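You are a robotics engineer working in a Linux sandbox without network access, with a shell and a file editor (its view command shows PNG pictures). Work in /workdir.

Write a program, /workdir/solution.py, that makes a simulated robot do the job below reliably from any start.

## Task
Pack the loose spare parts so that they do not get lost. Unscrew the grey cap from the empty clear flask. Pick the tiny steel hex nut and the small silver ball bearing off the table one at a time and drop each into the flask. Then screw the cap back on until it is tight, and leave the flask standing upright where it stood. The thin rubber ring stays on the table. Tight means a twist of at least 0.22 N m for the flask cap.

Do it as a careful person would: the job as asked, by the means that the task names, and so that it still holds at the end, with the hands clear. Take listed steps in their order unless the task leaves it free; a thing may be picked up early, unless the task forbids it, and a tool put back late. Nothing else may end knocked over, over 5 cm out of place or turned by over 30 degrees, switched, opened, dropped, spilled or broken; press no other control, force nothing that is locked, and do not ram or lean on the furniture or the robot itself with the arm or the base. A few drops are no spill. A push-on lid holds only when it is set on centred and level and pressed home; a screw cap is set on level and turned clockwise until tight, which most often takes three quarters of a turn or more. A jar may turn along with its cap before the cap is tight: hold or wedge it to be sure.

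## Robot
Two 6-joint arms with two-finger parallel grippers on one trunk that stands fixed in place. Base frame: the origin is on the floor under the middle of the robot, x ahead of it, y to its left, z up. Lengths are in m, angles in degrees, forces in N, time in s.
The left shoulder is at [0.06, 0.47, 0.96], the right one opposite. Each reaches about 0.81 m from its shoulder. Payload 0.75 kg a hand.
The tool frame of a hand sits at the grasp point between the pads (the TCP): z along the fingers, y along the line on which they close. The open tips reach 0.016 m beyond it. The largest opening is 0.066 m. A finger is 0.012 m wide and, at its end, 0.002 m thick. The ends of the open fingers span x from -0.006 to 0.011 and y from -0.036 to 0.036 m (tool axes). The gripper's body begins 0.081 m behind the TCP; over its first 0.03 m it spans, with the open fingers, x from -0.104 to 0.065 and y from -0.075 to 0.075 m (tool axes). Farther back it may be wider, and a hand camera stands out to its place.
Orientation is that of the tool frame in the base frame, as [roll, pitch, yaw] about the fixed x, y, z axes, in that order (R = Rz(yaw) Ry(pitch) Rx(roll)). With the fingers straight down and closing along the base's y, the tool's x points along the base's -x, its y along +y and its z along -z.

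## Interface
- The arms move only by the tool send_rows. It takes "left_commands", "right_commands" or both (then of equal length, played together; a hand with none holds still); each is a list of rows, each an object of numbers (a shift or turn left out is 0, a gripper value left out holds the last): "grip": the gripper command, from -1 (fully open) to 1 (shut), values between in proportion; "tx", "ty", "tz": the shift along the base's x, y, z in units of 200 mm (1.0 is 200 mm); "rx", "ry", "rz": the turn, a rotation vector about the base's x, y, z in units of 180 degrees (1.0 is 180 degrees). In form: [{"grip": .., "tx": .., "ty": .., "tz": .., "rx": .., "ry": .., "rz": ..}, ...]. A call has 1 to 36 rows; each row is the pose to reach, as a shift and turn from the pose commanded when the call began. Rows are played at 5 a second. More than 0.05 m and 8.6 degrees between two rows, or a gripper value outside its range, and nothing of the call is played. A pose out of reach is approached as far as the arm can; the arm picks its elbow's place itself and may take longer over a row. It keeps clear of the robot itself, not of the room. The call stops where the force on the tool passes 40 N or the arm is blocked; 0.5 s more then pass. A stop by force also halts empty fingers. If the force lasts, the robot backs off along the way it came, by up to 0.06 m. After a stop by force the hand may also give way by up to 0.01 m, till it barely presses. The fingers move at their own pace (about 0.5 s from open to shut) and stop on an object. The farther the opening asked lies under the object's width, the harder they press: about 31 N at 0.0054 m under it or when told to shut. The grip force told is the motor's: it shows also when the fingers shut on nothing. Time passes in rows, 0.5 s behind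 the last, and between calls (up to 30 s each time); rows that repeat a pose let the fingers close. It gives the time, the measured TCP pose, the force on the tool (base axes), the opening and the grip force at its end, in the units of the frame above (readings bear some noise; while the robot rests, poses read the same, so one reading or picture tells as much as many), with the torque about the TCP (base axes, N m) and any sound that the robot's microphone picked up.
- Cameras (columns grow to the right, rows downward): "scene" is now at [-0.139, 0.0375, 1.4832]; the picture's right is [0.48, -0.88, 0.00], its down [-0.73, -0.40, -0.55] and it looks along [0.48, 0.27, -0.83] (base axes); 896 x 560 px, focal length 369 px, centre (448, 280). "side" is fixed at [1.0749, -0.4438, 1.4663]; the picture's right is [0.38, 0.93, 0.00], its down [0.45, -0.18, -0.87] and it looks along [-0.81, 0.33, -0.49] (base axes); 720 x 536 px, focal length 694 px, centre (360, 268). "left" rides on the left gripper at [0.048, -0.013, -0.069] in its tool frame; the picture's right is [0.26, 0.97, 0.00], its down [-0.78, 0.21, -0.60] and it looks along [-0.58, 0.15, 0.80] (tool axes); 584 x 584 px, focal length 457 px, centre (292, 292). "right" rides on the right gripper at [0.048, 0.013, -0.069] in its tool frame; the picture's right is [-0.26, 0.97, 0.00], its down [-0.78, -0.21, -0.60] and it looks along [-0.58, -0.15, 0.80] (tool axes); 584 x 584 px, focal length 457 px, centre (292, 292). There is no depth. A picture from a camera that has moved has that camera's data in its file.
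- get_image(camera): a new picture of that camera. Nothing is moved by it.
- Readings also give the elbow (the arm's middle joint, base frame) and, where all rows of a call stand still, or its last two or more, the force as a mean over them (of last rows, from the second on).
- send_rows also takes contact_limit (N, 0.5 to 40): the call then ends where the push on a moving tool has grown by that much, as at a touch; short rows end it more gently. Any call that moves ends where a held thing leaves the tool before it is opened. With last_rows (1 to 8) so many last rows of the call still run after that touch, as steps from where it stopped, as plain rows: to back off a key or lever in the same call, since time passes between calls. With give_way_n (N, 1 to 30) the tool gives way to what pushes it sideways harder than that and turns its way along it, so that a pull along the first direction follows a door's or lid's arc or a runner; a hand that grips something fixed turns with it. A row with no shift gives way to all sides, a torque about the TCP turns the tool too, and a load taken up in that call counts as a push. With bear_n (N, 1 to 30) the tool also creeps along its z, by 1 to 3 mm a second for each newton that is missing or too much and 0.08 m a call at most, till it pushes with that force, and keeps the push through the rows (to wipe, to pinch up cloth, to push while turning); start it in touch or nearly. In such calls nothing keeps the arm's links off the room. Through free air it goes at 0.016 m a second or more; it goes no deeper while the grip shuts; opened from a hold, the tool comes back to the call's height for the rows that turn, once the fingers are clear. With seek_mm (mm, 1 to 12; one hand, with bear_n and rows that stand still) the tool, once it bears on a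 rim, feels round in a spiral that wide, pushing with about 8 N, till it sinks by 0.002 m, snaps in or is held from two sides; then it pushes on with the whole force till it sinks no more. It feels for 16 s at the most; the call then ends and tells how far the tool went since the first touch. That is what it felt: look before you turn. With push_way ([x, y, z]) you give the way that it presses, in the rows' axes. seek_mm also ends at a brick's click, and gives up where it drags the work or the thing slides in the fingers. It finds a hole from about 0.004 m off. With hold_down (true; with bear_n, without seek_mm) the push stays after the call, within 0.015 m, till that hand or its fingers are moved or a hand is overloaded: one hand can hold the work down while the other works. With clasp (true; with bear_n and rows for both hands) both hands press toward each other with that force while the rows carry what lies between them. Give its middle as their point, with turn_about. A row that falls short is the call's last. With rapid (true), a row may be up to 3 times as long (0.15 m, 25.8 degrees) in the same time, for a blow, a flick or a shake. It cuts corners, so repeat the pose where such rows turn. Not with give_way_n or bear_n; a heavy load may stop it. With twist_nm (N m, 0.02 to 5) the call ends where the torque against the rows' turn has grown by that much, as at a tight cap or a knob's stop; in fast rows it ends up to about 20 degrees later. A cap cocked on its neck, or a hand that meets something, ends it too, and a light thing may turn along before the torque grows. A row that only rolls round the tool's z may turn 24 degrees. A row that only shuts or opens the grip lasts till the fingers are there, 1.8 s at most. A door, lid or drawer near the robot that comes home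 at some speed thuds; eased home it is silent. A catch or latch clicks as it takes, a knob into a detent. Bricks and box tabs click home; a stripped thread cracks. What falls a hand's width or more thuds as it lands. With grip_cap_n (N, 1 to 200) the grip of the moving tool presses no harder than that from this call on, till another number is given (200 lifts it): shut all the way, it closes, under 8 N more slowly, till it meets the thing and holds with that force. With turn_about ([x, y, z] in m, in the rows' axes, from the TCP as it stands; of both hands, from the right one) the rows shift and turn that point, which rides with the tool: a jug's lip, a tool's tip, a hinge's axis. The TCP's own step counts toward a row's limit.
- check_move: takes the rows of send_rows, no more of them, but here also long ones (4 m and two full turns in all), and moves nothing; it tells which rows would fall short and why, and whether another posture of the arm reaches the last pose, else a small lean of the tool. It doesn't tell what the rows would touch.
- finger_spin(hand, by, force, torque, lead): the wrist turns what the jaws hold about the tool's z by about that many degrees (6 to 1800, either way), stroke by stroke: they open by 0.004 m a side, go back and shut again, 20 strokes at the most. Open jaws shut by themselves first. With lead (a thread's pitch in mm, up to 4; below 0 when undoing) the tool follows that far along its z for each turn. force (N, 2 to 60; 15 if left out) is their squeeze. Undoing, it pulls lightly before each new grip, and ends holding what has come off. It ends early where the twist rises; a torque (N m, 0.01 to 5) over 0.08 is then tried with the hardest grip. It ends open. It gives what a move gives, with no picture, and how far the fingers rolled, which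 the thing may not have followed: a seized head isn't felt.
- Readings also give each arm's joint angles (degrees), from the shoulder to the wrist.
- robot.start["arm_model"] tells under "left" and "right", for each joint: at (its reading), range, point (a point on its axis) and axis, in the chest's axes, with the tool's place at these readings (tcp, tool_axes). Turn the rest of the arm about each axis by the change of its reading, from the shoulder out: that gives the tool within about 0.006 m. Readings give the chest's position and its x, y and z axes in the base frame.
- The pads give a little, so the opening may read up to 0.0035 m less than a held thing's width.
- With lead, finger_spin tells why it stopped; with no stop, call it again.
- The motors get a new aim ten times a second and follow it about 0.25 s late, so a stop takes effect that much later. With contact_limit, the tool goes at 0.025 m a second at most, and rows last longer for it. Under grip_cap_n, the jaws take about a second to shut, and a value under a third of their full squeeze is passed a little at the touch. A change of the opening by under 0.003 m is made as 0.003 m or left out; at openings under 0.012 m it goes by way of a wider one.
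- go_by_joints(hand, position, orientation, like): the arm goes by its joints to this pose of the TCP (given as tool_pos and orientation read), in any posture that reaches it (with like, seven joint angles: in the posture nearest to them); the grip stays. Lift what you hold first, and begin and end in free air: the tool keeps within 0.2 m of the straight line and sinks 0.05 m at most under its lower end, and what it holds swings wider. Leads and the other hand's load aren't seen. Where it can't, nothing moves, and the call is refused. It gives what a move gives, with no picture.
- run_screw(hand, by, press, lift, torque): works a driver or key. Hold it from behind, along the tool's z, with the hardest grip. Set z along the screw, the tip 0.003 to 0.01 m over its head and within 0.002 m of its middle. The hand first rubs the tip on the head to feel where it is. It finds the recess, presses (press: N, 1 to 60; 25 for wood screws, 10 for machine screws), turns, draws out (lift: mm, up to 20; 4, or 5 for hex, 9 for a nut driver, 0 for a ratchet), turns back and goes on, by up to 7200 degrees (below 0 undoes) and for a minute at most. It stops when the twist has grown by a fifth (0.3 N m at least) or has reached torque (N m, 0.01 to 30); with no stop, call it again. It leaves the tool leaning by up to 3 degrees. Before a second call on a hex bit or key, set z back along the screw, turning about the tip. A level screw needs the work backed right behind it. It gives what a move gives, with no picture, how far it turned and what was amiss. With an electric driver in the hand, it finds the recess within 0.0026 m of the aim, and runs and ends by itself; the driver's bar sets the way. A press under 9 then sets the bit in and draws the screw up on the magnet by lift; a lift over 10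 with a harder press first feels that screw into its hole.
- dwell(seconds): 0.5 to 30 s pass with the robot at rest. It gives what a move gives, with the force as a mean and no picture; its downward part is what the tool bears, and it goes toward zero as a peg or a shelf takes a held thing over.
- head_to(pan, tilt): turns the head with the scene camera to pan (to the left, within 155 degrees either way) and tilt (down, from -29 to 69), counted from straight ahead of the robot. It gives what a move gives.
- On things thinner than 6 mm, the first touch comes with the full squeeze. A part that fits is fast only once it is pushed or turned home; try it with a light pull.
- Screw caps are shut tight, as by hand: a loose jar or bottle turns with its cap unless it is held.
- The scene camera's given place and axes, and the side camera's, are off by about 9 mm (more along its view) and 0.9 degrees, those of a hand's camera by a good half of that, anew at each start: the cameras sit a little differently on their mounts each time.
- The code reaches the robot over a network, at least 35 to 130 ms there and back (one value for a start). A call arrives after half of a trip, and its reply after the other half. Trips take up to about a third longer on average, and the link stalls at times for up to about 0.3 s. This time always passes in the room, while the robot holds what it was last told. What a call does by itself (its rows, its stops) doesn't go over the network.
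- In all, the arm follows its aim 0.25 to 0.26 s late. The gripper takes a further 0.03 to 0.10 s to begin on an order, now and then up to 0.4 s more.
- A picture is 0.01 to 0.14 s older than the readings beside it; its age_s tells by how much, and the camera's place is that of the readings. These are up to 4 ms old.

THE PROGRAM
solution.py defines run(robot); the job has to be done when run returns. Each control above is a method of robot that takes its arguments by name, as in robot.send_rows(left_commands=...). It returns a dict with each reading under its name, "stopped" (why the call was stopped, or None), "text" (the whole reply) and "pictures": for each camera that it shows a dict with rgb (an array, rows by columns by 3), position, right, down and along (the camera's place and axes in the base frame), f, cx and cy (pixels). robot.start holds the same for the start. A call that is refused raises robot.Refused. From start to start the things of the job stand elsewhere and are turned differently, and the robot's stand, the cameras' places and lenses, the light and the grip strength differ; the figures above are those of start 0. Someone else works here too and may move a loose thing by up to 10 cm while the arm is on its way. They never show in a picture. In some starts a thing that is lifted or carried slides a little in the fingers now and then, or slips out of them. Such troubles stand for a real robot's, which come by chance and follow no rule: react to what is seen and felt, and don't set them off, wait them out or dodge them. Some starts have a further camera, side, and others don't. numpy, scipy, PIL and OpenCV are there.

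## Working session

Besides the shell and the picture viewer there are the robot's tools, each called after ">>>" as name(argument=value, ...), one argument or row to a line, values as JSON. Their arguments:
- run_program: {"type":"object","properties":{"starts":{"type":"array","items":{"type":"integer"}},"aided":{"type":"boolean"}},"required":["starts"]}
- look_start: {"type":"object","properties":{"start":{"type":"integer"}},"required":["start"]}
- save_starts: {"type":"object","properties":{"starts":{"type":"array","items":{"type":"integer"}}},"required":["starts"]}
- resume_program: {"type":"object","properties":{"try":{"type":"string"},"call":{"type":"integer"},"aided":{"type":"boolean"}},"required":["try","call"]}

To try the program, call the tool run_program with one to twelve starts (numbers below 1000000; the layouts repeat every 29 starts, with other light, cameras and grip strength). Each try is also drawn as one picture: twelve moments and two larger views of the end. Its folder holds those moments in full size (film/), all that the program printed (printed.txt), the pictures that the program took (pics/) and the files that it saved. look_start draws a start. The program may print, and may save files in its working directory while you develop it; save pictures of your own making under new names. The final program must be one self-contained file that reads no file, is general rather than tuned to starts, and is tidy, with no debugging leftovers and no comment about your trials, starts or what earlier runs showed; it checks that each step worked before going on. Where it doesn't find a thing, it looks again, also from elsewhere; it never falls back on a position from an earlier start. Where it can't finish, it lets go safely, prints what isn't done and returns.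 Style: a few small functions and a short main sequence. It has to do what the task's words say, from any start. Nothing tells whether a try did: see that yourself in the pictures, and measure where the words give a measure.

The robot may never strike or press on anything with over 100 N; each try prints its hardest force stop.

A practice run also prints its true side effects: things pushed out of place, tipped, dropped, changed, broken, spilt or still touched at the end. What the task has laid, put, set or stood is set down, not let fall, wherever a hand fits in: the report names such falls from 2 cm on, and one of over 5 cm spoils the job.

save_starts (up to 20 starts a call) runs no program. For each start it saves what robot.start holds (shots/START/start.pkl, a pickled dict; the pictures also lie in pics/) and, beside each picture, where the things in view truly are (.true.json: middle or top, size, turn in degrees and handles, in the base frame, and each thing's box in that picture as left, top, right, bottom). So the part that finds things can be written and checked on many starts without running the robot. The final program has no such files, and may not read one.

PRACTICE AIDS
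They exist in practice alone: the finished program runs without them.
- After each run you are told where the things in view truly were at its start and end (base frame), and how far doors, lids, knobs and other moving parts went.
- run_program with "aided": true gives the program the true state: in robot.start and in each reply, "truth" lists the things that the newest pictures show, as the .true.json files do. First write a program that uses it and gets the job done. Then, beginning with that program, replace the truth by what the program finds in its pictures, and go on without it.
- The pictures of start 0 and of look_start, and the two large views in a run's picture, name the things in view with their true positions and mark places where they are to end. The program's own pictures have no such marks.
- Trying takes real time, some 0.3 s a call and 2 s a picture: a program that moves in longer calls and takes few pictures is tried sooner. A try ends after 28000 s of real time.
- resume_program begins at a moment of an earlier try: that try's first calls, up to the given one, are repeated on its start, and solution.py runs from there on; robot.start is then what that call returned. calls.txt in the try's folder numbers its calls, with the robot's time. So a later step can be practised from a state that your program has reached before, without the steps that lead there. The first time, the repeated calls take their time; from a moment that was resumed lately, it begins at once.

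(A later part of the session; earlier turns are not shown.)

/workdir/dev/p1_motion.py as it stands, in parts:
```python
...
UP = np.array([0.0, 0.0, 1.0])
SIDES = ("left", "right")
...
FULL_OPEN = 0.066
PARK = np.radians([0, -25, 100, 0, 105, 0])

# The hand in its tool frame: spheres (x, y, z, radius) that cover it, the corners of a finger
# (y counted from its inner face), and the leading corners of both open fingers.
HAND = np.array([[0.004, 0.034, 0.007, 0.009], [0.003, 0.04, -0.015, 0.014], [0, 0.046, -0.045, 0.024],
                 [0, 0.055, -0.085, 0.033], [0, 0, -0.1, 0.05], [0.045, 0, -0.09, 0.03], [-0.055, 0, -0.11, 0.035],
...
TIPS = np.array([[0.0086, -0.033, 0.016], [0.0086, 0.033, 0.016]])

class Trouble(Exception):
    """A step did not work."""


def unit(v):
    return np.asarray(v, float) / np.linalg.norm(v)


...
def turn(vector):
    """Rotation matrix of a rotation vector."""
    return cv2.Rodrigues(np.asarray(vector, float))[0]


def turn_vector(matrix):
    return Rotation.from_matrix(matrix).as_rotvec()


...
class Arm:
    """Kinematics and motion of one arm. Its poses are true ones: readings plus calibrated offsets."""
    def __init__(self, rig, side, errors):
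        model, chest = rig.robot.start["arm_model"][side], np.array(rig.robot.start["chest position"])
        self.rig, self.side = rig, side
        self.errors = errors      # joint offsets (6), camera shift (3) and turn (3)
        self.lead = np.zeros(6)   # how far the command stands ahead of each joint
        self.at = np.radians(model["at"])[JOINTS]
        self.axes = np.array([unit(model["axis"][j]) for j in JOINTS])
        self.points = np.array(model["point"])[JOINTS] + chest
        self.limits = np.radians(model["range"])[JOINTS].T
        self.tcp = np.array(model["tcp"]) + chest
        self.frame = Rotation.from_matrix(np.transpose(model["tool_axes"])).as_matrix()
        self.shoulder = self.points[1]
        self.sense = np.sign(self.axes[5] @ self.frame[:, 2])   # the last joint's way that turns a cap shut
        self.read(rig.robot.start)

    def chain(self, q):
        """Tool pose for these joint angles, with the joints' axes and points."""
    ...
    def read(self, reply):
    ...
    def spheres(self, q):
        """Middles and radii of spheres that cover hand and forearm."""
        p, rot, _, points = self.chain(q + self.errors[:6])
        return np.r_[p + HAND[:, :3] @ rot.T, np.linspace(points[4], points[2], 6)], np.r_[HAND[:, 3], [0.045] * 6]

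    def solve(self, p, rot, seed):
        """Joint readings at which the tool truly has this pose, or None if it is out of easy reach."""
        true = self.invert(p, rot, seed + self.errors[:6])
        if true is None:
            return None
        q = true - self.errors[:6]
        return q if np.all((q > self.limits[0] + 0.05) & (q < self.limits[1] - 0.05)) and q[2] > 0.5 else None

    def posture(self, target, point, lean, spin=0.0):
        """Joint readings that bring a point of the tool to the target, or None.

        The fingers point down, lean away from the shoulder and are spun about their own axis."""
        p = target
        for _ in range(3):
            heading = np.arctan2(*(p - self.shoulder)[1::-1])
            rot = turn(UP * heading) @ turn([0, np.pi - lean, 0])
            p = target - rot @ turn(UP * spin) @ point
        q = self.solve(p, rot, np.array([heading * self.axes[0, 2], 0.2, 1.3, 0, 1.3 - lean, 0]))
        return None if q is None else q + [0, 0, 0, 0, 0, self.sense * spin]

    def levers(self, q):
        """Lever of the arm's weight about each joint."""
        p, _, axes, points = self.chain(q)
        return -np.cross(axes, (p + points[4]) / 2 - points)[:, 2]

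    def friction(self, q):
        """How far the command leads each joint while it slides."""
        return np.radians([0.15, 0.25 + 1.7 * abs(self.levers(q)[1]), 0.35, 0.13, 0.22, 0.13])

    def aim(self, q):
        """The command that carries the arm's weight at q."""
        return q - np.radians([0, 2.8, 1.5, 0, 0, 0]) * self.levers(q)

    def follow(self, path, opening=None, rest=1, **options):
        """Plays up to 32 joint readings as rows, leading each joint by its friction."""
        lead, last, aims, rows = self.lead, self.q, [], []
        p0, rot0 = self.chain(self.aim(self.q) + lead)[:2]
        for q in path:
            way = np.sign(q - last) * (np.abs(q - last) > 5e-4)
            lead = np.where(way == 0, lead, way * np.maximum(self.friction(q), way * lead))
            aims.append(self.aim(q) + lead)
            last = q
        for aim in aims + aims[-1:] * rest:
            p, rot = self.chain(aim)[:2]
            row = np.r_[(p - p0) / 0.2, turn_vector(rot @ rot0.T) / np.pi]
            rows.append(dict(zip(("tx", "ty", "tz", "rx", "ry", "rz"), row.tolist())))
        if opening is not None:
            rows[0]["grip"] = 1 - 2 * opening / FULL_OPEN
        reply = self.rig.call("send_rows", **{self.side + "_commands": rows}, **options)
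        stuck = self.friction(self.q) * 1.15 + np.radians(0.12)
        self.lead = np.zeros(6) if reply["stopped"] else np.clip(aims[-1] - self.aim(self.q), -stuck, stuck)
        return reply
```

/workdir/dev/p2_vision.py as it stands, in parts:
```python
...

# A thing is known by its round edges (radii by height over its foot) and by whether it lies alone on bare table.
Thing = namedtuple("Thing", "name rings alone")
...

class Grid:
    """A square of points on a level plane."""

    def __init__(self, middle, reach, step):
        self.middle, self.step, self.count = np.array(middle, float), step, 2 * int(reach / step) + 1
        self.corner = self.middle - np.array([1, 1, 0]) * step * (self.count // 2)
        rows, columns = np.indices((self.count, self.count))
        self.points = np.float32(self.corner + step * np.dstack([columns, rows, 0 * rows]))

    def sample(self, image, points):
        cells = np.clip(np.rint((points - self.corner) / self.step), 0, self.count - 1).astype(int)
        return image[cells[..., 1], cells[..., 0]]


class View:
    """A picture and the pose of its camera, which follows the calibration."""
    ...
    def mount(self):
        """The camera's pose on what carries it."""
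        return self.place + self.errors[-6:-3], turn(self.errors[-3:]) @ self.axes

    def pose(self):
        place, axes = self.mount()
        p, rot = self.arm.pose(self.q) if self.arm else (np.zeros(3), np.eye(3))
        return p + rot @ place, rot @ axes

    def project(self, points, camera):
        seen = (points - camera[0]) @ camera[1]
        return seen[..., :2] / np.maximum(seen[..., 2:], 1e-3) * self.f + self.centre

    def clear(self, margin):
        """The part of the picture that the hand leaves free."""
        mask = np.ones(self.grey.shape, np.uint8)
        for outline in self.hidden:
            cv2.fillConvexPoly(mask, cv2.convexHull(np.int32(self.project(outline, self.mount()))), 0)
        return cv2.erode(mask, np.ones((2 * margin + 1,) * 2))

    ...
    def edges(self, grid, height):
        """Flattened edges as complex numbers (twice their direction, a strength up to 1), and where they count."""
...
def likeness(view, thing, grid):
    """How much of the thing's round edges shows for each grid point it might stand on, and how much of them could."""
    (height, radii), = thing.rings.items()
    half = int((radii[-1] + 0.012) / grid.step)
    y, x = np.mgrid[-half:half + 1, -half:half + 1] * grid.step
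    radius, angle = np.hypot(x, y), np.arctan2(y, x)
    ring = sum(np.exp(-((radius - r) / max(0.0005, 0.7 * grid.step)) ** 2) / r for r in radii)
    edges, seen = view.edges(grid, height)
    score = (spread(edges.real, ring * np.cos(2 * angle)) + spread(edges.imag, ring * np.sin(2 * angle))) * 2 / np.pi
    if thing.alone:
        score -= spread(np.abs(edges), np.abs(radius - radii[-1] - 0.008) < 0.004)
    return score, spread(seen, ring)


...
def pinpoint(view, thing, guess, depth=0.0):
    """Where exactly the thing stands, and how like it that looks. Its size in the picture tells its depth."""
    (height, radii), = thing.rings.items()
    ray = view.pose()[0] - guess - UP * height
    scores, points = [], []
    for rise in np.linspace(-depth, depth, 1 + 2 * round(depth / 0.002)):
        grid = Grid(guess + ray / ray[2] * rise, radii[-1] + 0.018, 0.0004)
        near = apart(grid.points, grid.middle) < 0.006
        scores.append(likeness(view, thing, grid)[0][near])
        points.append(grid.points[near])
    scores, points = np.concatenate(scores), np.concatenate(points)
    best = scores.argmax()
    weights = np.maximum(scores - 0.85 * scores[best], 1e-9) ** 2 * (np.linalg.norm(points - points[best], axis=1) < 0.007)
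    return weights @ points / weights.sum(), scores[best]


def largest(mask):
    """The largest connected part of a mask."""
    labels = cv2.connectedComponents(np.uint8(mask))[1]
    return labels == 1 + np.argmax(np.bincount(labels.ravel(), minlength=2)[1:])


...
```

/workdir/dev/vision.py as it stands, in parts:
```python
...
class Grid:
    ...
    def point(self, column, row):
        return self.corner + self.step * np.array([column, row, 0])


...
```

View /workdir/v/a.png

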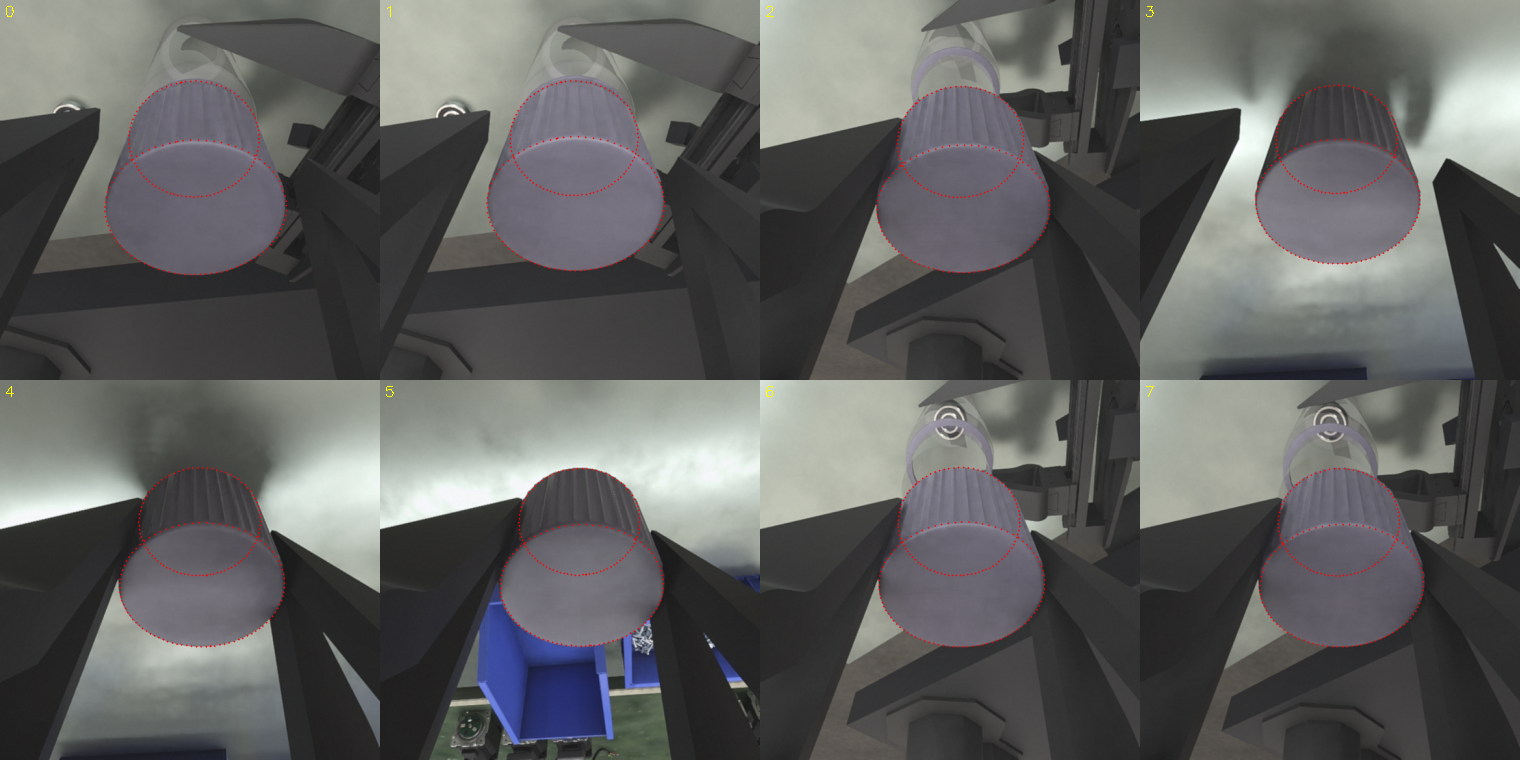

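```bash
cd /workdir && python3 - <<'E'
s=open('dev/p1_motion.py').read()
a=s.index('    def posture(self'); b=s.index('    def levers(self')
s=s[:a]+'''    def posture(self, target, point, lean, yaw):
        """Joint readings that bring a point of the tool to the target, or None.

        The fingers point down, then lean toward the heading of the target from the shoulder plus the yaw."""
        heading = np.arctan2(*(target - self.shoulder)[1::-1])
        rot = turn(UP * (heading + yaw)) @ turn([0, np.pi - lean, 0])
        seed = np.array([heading * self.axes[0, 2], 0.2, 1.3, 0, 1.3 - lean * 1.2, -self.sense * yaw])
        return self.solve(target - rot @ point, rot, seed)

'''+s[b:]
a=s.index('        reply = self.rig.call("send_rows"')
s=s[:a]+'''        stopped = self.rig.call("send_rows", **{self.side + "_commands": rows}, **options)["stopped"]
        stuck = self.friction(self.q) * 1.15 + np.radians(0.12)
        self.lead = np.zeros(6) if stopped else np.clip(aims[-1] - self.aim(self.q), -stuck, stuck)
        if stopped and not options:
            raise Trouble(f"the {self.side} arm was stopped: {stopped}")
        return stopped

    def swing(self, *goals, **options):
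        """Moves through these joint readings, straight in joint space."""
        path = [self.q]
        for goal in goals:
            poses = [self.chain(q)[:2] for q in np.linspace(path[-1], goal, 9)]
            size = max(max(np.linalg.norm(a[0] - b[0]) / 0.036, np.linalg.norm(turn_vector(a[1] @ b[1].T)) / 0.12)
                       for a, b in zip(poses, poses[1:]))
            path += list(np.linspace(path[-1], goal, 1 + int(np.ceil(8 * size)))[1:])
        for first in range(1, len(path), 32):
            self.follow(path[first:first + 32], **options)

    def line(self, p, rot=None, step=0.012, **options):
        """Moves the tool along a straight line, by about this step a row."""
        p0, rot0 = self.pose()
        change = np.zeros(3) if rot is None else turn_vector(rot @ rot0.T)
        count = int(min(32, 1 + max(np.linalg.norm(p - p0) / step, np.linalg.norm(change) / 0.09)))
        path = [self.q]
        for part in np.arange(1, count + 1) / count:
            path.append(self.solve(p0 + part * (p - p0), turn(part * change) @ rot0, path[-1]))
            if path[-1] is None:
                raise Trouble(f"the {self.side} arm does not reach {np.round(p, 3)}")
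        return self.follow(path[1:], **options)

    def settle(self, p, rot, within=0.001):
        """Corrects what friction left of a move, with as few joints as will do."""
        least = np.radians([0.06, 0.3, 0.2, 0.15, 0.35, 0.3])
        weight = np.r_[1 / within, 1 / within, 400, 50, 50, 30]
        for _ in range(6):
            p0, rot0, axes, points = self.chain(self.q + self.errors[:6])
            miss = np.r_[p - p0, turn_vector(rot @ rot0.T)] * weight
            if max(np.hypot(*miss[:2]), abs(miss[2]), np.hypot(*miss[3:5])) < 1:
                return
            jac = np.hstack([np.cross(axes, p0 - points), axes]).T * weight[:, None]
            options = []
            for used in list(itertools.product((0, 1), repeat=6))[1:]:
                step = np.linalg.lstsq(jac * used, miss, rcond=None)[0]
                step = np.sign(step) * np.maximum(np.abs(step), least) * used
                options.append((np.sum((miss - jac @ step) ** 2) + np.sum((jac * least * used / 2) ** 2), step))
            self.follow([self.q + min(options, key=lambda option: option[0])[1]], rest=0)

    def grip(self, opening):
        self.follow([self.q], opening, rest=4)


class Rig:
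    """The robot with its calibration."""

    def __init__(self, robot):
        self.robot = robot
        self.errors = np.zeros(30)   # of the left arm (12), the right arm (12) and the scene camera (6)
        self.arms = [Arm(self, side, self.errors[12 * i:12 * i + 12]) for i, side in enumerate(SIDES)]

    def call(self, name, **arguments):
        try:
            reply = getattr(self.robot, name)(**arguments)
        except self.robot.Refused as refusal:
            raise Trouble(f"{name} was refused: {refusal}") from refusal
        for arm in self.arms:
            arm.read(reply)
        return reply

    def other(self, arm):
        return self.arms[arm is self.arms[0]]

    def look(self, arm=None):
        """A new picture of a hand's camera, or of the scene camera."""
        camera = arm.side if arm else "scene"
        return View(self.robot.get_image(camera=camera)["pictures"][camera], arm.errors if arm else self.errors[24:], arm)

    def survey(self):
        """Pictures of the table from all sides, taken from well above all that stands on it."""
        self.call("head_to", pan=0, tilt=45)
        views = [self.look()]
        for arm in self.arms:
            for q in SURVEY:
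                arm.swing(q, rest=2)
                views.append(self.look(arm))
            arm.swing(PARK)
        return views
'''
s=s.replace('''PARK = np.radians([0, -25, 100, 0, 105, 0])
''','''PARK = np.radians([0, -25, 100, 0, 105, 0])
SURVEY = np.radians([[9, -24, 119, 19, 46, 27], [37, 11, 73, 9, 47, 113], [69, -11, 94, 8, 77, 39],
                     [57, -30, 99, -3, 106, 50], [58, -14, 108, -51, 101, -22], [54, -16, 101, -22, 112, -34],
                     [60, 19, 48, -17, 92, 12], [15, 6, 79, 24, 108, 33]])
''')
s=s.replace('''        self.lead = np.zeros(6)   # how far the command stands ahead of each joint
''','''        self.lead = np.zeros(6)   # how far the command stands ahead of each joint
        self.load = None          # the thing in its fingers
''')
open('dev/p1_motion.py','w').write(s)

s=open('dev/p2_vision.py').read()
a=s.index('# A thing is known'); b=s.index('class Grid')
s=s[:a]+s[b:]
s=s.replace('''    (height, radii), = thing.rings.items()
    half = int((radii[-1] + 0.012) / grid.step)''','''    half = int((thing.rings[-1] + 0.012) / grid.step)''').replace('for r in radii)','for r in thing.rings)').replace('view.edges(grid, height)','view.edges(grid, thing.level)').replace('radius - radii[-1] - 0.008','radius - thing.rings[-1] - 0.008')
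s=s.replace('''    (height, radii), = thing.rings.items()
    ray = view.pose()[0] - guess - UP * height''','''    ray = view.pose()[0] - guess - UP * thing.level''').replace('radii[-1] + 0.018','thing.rings[-1] + 0.018')
open('dev/p2_vision.py','w').write(s)
s=open('dev/p1_motion.py').read()
s=s.replace('''

class Trouble''','''
# A thing is known by the radii of its round edges, at a level over its foot, and by bare table around it.
Thing = namedtuple("Thing", "name width height level rings alone")
FLASK = Thing("flask", 0.048, 0.177, 0.1395, (0.0189, 0.022), False)
CAP = Thing("cap", 0.044, 0.036, 0.036, (0.0218,), False)
BEARING = Thing("bearing", 0.028, 0.008, 0.0085, (0.0052, 0.008, 0.0116, 0.014), False)
NUT = Thing("nut", 0.011, 0.005, 0.005, (0.0052,), True)
RING = Thing("ring", 0.022, 0.002, 0.002, (0.01,), True)
TABLE = 0.8     # about the height of the table top; each thing's own foot is measured
RIM = 0.174     # height of the flask's mouth
SEAT = 0.141    # height of the tight cap's foot


class Trouble''')
open('dev/p1_motion.py','w').write(s)
E
cat > dev/p3_cal.py <<'E'


# ---------------------------------------------------------------- calibration

def fingertips(view, brightest):
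    """Pixels of the fingers' leading corners in a picture where only the fingers are dark."""
    corners = []
    for tip in TIPS:
        guess, beyond = view.project(np.array([tip, tip + [0.001, -0.01 * tip[1], 0.001]]), view.mount())
        left, top = np.maximum(np.int32(guess) - 70, 0)
        patch = cv2.resize(np.float32(brightest[top:top + 140, left:left + 140]), None, fx=4, fy=4)
        dark = np.argwhere(largest(patch < np.percentile(patch, [3, 60]).mean()))[:, ::-1] / 4 - 0.375 + [left, top]
        along = dark @ unit(beyond - guess)
        corners.append(dark[along > along.max() - 1].mean(axis=0))
    return np.array(corners)


def features(view):
    """Rays to the picture's distinct spots, in the camera's axes, their descriptors and their sizes."""
    points, codes = cv2.SIFT_create(2500, contrastThreshold=0.01).detectAndCompute(view.grey, view.clear(12))
    if len(points) < 2:
        return np.ones((2, 3)), np.zeros((2, 128)), np.ones(2)
    rays = np.c_[(np.array([point.pt for point in points]) - 0.25 - view.centre) / view.f, np.ones(len(points))]
    rays /= np.linalg.norm(rays, axis=1, keepdims=True)
    return rays, np.sqrt(codes / codes.sum(axis=1, keepdims=True)), np.array([point.size for point in points])


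def skew(a, b, base):
    """Angle by which rays a and b, from two places that lie base apart, fail to meet."""
    return np.sum(np.cross(a, b) * base, axis=-1) / np.sqrt(np.sum(np.cross(a, base) ** 2 + np.cross(b, base) ** 2, axis=-1))


def matches(views):
    """Spots seen in two pictures: the numbers of both views, the rays of both and the spots' sizes."""
    found, pairs = [features(view) for view in views], []
    for i, j in itertools.combinations(range(len(views)), 2):
        (p, rot), (p2, rot2) = views[i].pose(), views[j].pose()
        unlike = 1 - found[i][1] @ found[j][1].T
        mate, two = unlike.argmin(axis=1), np.partition(unlike, 1, axis=1)[:, :2]
        a, b, size = found[i][0], found[j][0][mate], np.hypot(found[i][2], found[j][2][mate])
        good = (two[:, 0] < np.minimum(0.64 * two[:, 1], 0.18)) & (unlike.argmin(axis=0)[mate] == np.arange(len(mate)))
        good = np.flatnonzero(good & (np.abs(skew(a @ rot.T, b @ rot2.T, p2 - p)) < 0.12))
        if len(good) >= 10:
            fits = cv2.findEssentialMat((a / a[:, 2:])[good, :2], (b / b[:, 2:])[good, :2], np.eye(3), cv2.RANSAC, 0.999, 0.002)[1]
            if fits is not None and fits.sum() >= 10:
                pairs += [(i, j, a[k], b[k], size[k]) for k in good[fits.ravel() > 0][::1 + fits.sum() // 60]]
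    if len(pairs) < 100:
        raise Trouble("the pictures have too little in common to calibrate the arms")
    return [np.array(column) for column in zip(*pairs)]


def calibrate(rig, views):
    """Finds the joint offsets and camera mounts with which all pictures agree."""
    hands = [[view for view in views if view.arm is arm] for arm in rig.arms]
    tips = [(own[0], fingertips(own[0], np.max([view.grey for view in own], axis=0))) for own in hands]
    i, j, a, b, size = matches(views)
    usual = np.r_[np.tile([0.02, 0.008, 0.008, 0.05, 0.04, 0.04] + [0.004] * 3 + [0.008] * 3, 2), [0.01] * 3, [0.015] * 3]

    def misses(errors):
        rig.errors[:] = errors
        places, axes = map(np.array, zip(*[view.pose() for view in views]))
        rays = skew(np.einsum("nij,nj->ni", axes[i], a), np.einsum("nij,nj->ni", axes[j], b), places[j] - places[i])
        corners = np.ravel([view.project(TIPS, view.mount()) - seen for view, seen in tips])
        return np.r_[rays * views[-1].f / (1 + 0.15 * size), corners / 4]

    errors, trust = np.zeros(30), np.r_[np.ones(len(i)), [8] * 8]
    for scale in 20, 20, 8, 8, 3, 3, 1.5, 1, 1, 0.7, 0.5, 0.5:
        miss = misses(errors)
        weight = trust / (1 + (miss / scale) ** 2) / scale
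        jac = np.transpose([misses(errors + nudge) - miss for nudge in 1e-6 * np.eye(30)]) / 1e-6
        errors -= np.linalg.lstsq(np.r_[jac * weight[:, None], np.diag(1 / usual)], np.r_[miss * weight, errors / usual], rcond=None)[0]
    if np.median(np.abs(misses(errors))) > 0.6:
        raise Trouble("the arms could not be calibrated")
E
cat > dev/off2.py <<'E'
import sys,pickle,types,glob,time; sys.path.insert(0,'/workdir'); from m import montage
exec(''.join(open(f).read() for f in sorted(glob.glob('/workdir/dev/p[0-9]_*.py'))))
np.set_printoptions(precision=4,suppress=True,linewidth=200)
NAMES={'flask':'water flask','cap':'flask cap','bearing':'small ball bearing','nut':'steel nut','ring':'o-ring'}
def load(run,cal=None):
    L=pickle.load(open(run+'/log.pkl','rb')); rig=Rig(types.SimpleNamespace(start=L[0][2])); A={a.side:a for a in rig.arms}
    try: rig.errors[:]=np.load((cal or run)+'/errors.npy')
    except FileNotFoundError: pass
    V=[]
    for i,(n,k,o) in enumerate(L):
        if 'left_tool_pos' in o:
            for a in rig.arms: a.read(o)
        for c,p in o.get('pictures',{}).items():
            v=View(p,A[c].errors if c in SIDES else rig.errors[24:],A.get(c)); v.cam=c; v.call=i; v.truth={t['name']:t for t in o.get('truth',[])}; V.append(v)
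    return rig,V,L
E
cat > dev/t16.py <<'E'
from off2 import *
for run in sys.argv[1:]:
    rig,V,L=load(run); V=[v for v in V if v.call>0][:17]; old=rig.errors.copy(); rig.errors[:]=0; t=time.time(); calibrate(rig,V)
    print(run,'%.1fs'%(time.time()-t),np.degrees(rig.errors-old)[[0,1,2,3,4,5,12,13,14,15,16,17]].round(2),((rig.errors-old)[[6,7,8,18,19,20]]*1e3).round(1))
print(np.degrees(rig.arms[0].limits),rig.arms[0].sense,rig.arms[1].sense,rig.arms[0].shoulder)
for a in rig.arms:
    print([round(min(a.spheres(q)[0][:,2]-a.spheres(q)[1])-.8,3) for q in SURVEY])
    y=np.sign(a.shoulder[1])
    for args in[([.45,.15*y,.966],0,0),([.45,.15*y,.966],0,2.8),([.45,.15*y,.966],0,-2.8),([.45,-.1*y,.887],1.41,0),([.35,.1*y,.887],1.41,0),([.3,.15*y,.887],1.41,0),([.6,0,.8],.7,0),([.5,0.1*y,.8],.4,1)]:
        q=a.posture(np.array(args[0]),np.zeros(3),*args[1:]); print(args,None if q is None else np.degrees(q).round())
E
python3 dev/t16.py runs/010_*
```

```text
runs/010_start13 14.0s [ 0.19  0.   -0.19 -0.05  0.02  0.1  -0.14 -0.02 -0.07  0.07  0.07 -0.03] [-0.   0.  -0.   0.1  0.1  0.1]
runs/010_start19 14.0s [-0.13  0.09  0.    0.01 -0.02 -0.    0.02  0.07 -0.1   0.03  0.07 -0.05] [ 0.   0.  -0.   0.   0.1  0.1]
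runs/010_start22 11.0s [ 0.48  0.18 -0.24  0.05  0.06 -0.03 -0.21 -0.12  0.2   0.12  0.17 -0.07] [-0.  -0.1  0.   0.4 -0.2  0.2]
runs/010_start4 10.8s [-0.04  0.41 -0.11  0.01 -0.07  0.01 -0.03 -0.1   0.16 -0.03 -0.03 -0.04] [-0.   0.1 -0.  -0.  -0.  -0. ]
runs/010_start5 13.3s [-0.43  0.19 -0.05  0.04 -0.01 -0.05  0.16  0.33 -0.44  0.04  0.14 -0.1 ] [-0.  -0.   0.   0.   0.2  0. ]
runs/010_start9 19.2s [ 0.08  0.01 -0.13  0.09  0.15 -0.09 -0.05 -0.26  0.32 -0.01 -0.08 -0.06] [ 0.1 -0.3  0.  -0.1  0.   0. ]
[[-175. -104.    2. -175. -105. -175.]
 [ 175.   70.  178.  175.  126.  175.]] -1.0 1.0 [0.0599 0.47   0.96  ]
[np.float64(0.25), np.float64(0.313), np.float64(0.29), np.float64(0.34), np.float64(0.288), np.float64(0.295), np.float64(0.339), np.float64(0.282)]
([0.45, np.float64(0.15), 0.966], 0, 0) [40. 31. 63. -2. 85.  2.]
([0.45, np.float64(0.15), 0.966], 0, 2.8) [ 40.  31.  63.  -2.  85. 162.]
([0.45, np.float64(0.15), 0.966], 0, -2.8) [  40.   31.   63.   -2.   85. -158.]
([0.45, np.float64(-0.1), 0.887], 1.41, 0) [ 57.  49.  81.  -2. -32.   2.]
([0.35, np.float64(0.1), 0.887], 1.41, 0) [ 53.  26. 137.  -2. -64.   2.]
([0.3, np.float64(0.15), 0.887], 1.41, 0) [ 54.  22. 151.  -2. -75.   2.]
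([0.6, 0, 0.8], 0.7, 0) [42. 66. 39. -2. 34.  2.]
([0.5, np.float64(0.1), 0.8], 0.4, 1) [ 48.  50.  66. -26.  56.  78.]
[np.float64(0.253), np.float64(0.315), np.float64(0.292), np.float64(0.343), np.float64(0.294), np.float64(0.297), np.float64(0.344), np.float64(0.281)]
([0.45, np.float64(-0.15), 0.966], 0, 0) [39. 31. 63.  1. 86. -1.]
([0.45, np.float64(-0.15), 0.966], 0, 2.8) [  39.   31.   63.    1.   86. -161.]
([0.45, np.float64(-0.15), 0.966], 0, -2.8) [ 39.  31.  63.   1.  86. 160.]
([0.45, np.float64(0.1), 0.887], 1.41, 0) [ 55.  49.  82.   1. -31.  -1.]
([0.35, np.float64(-0.1), 0.887], 1.41, 0) [ 51.  26. 137.   1. -64.  -1.]
([0.3, np.float64(-0.15), 0.887], 1.41, 0) [ 53.  22. 152.   1. -74.  -1.]
([0.6, 0, 0.8], 0.7, 0) [40. 66. 40.  1. 35. -1.]
([0.5, np.float64(-0.1), 0.8], 0.4, 1) [ 32.  49.  66.  25.  57. -77.]
```

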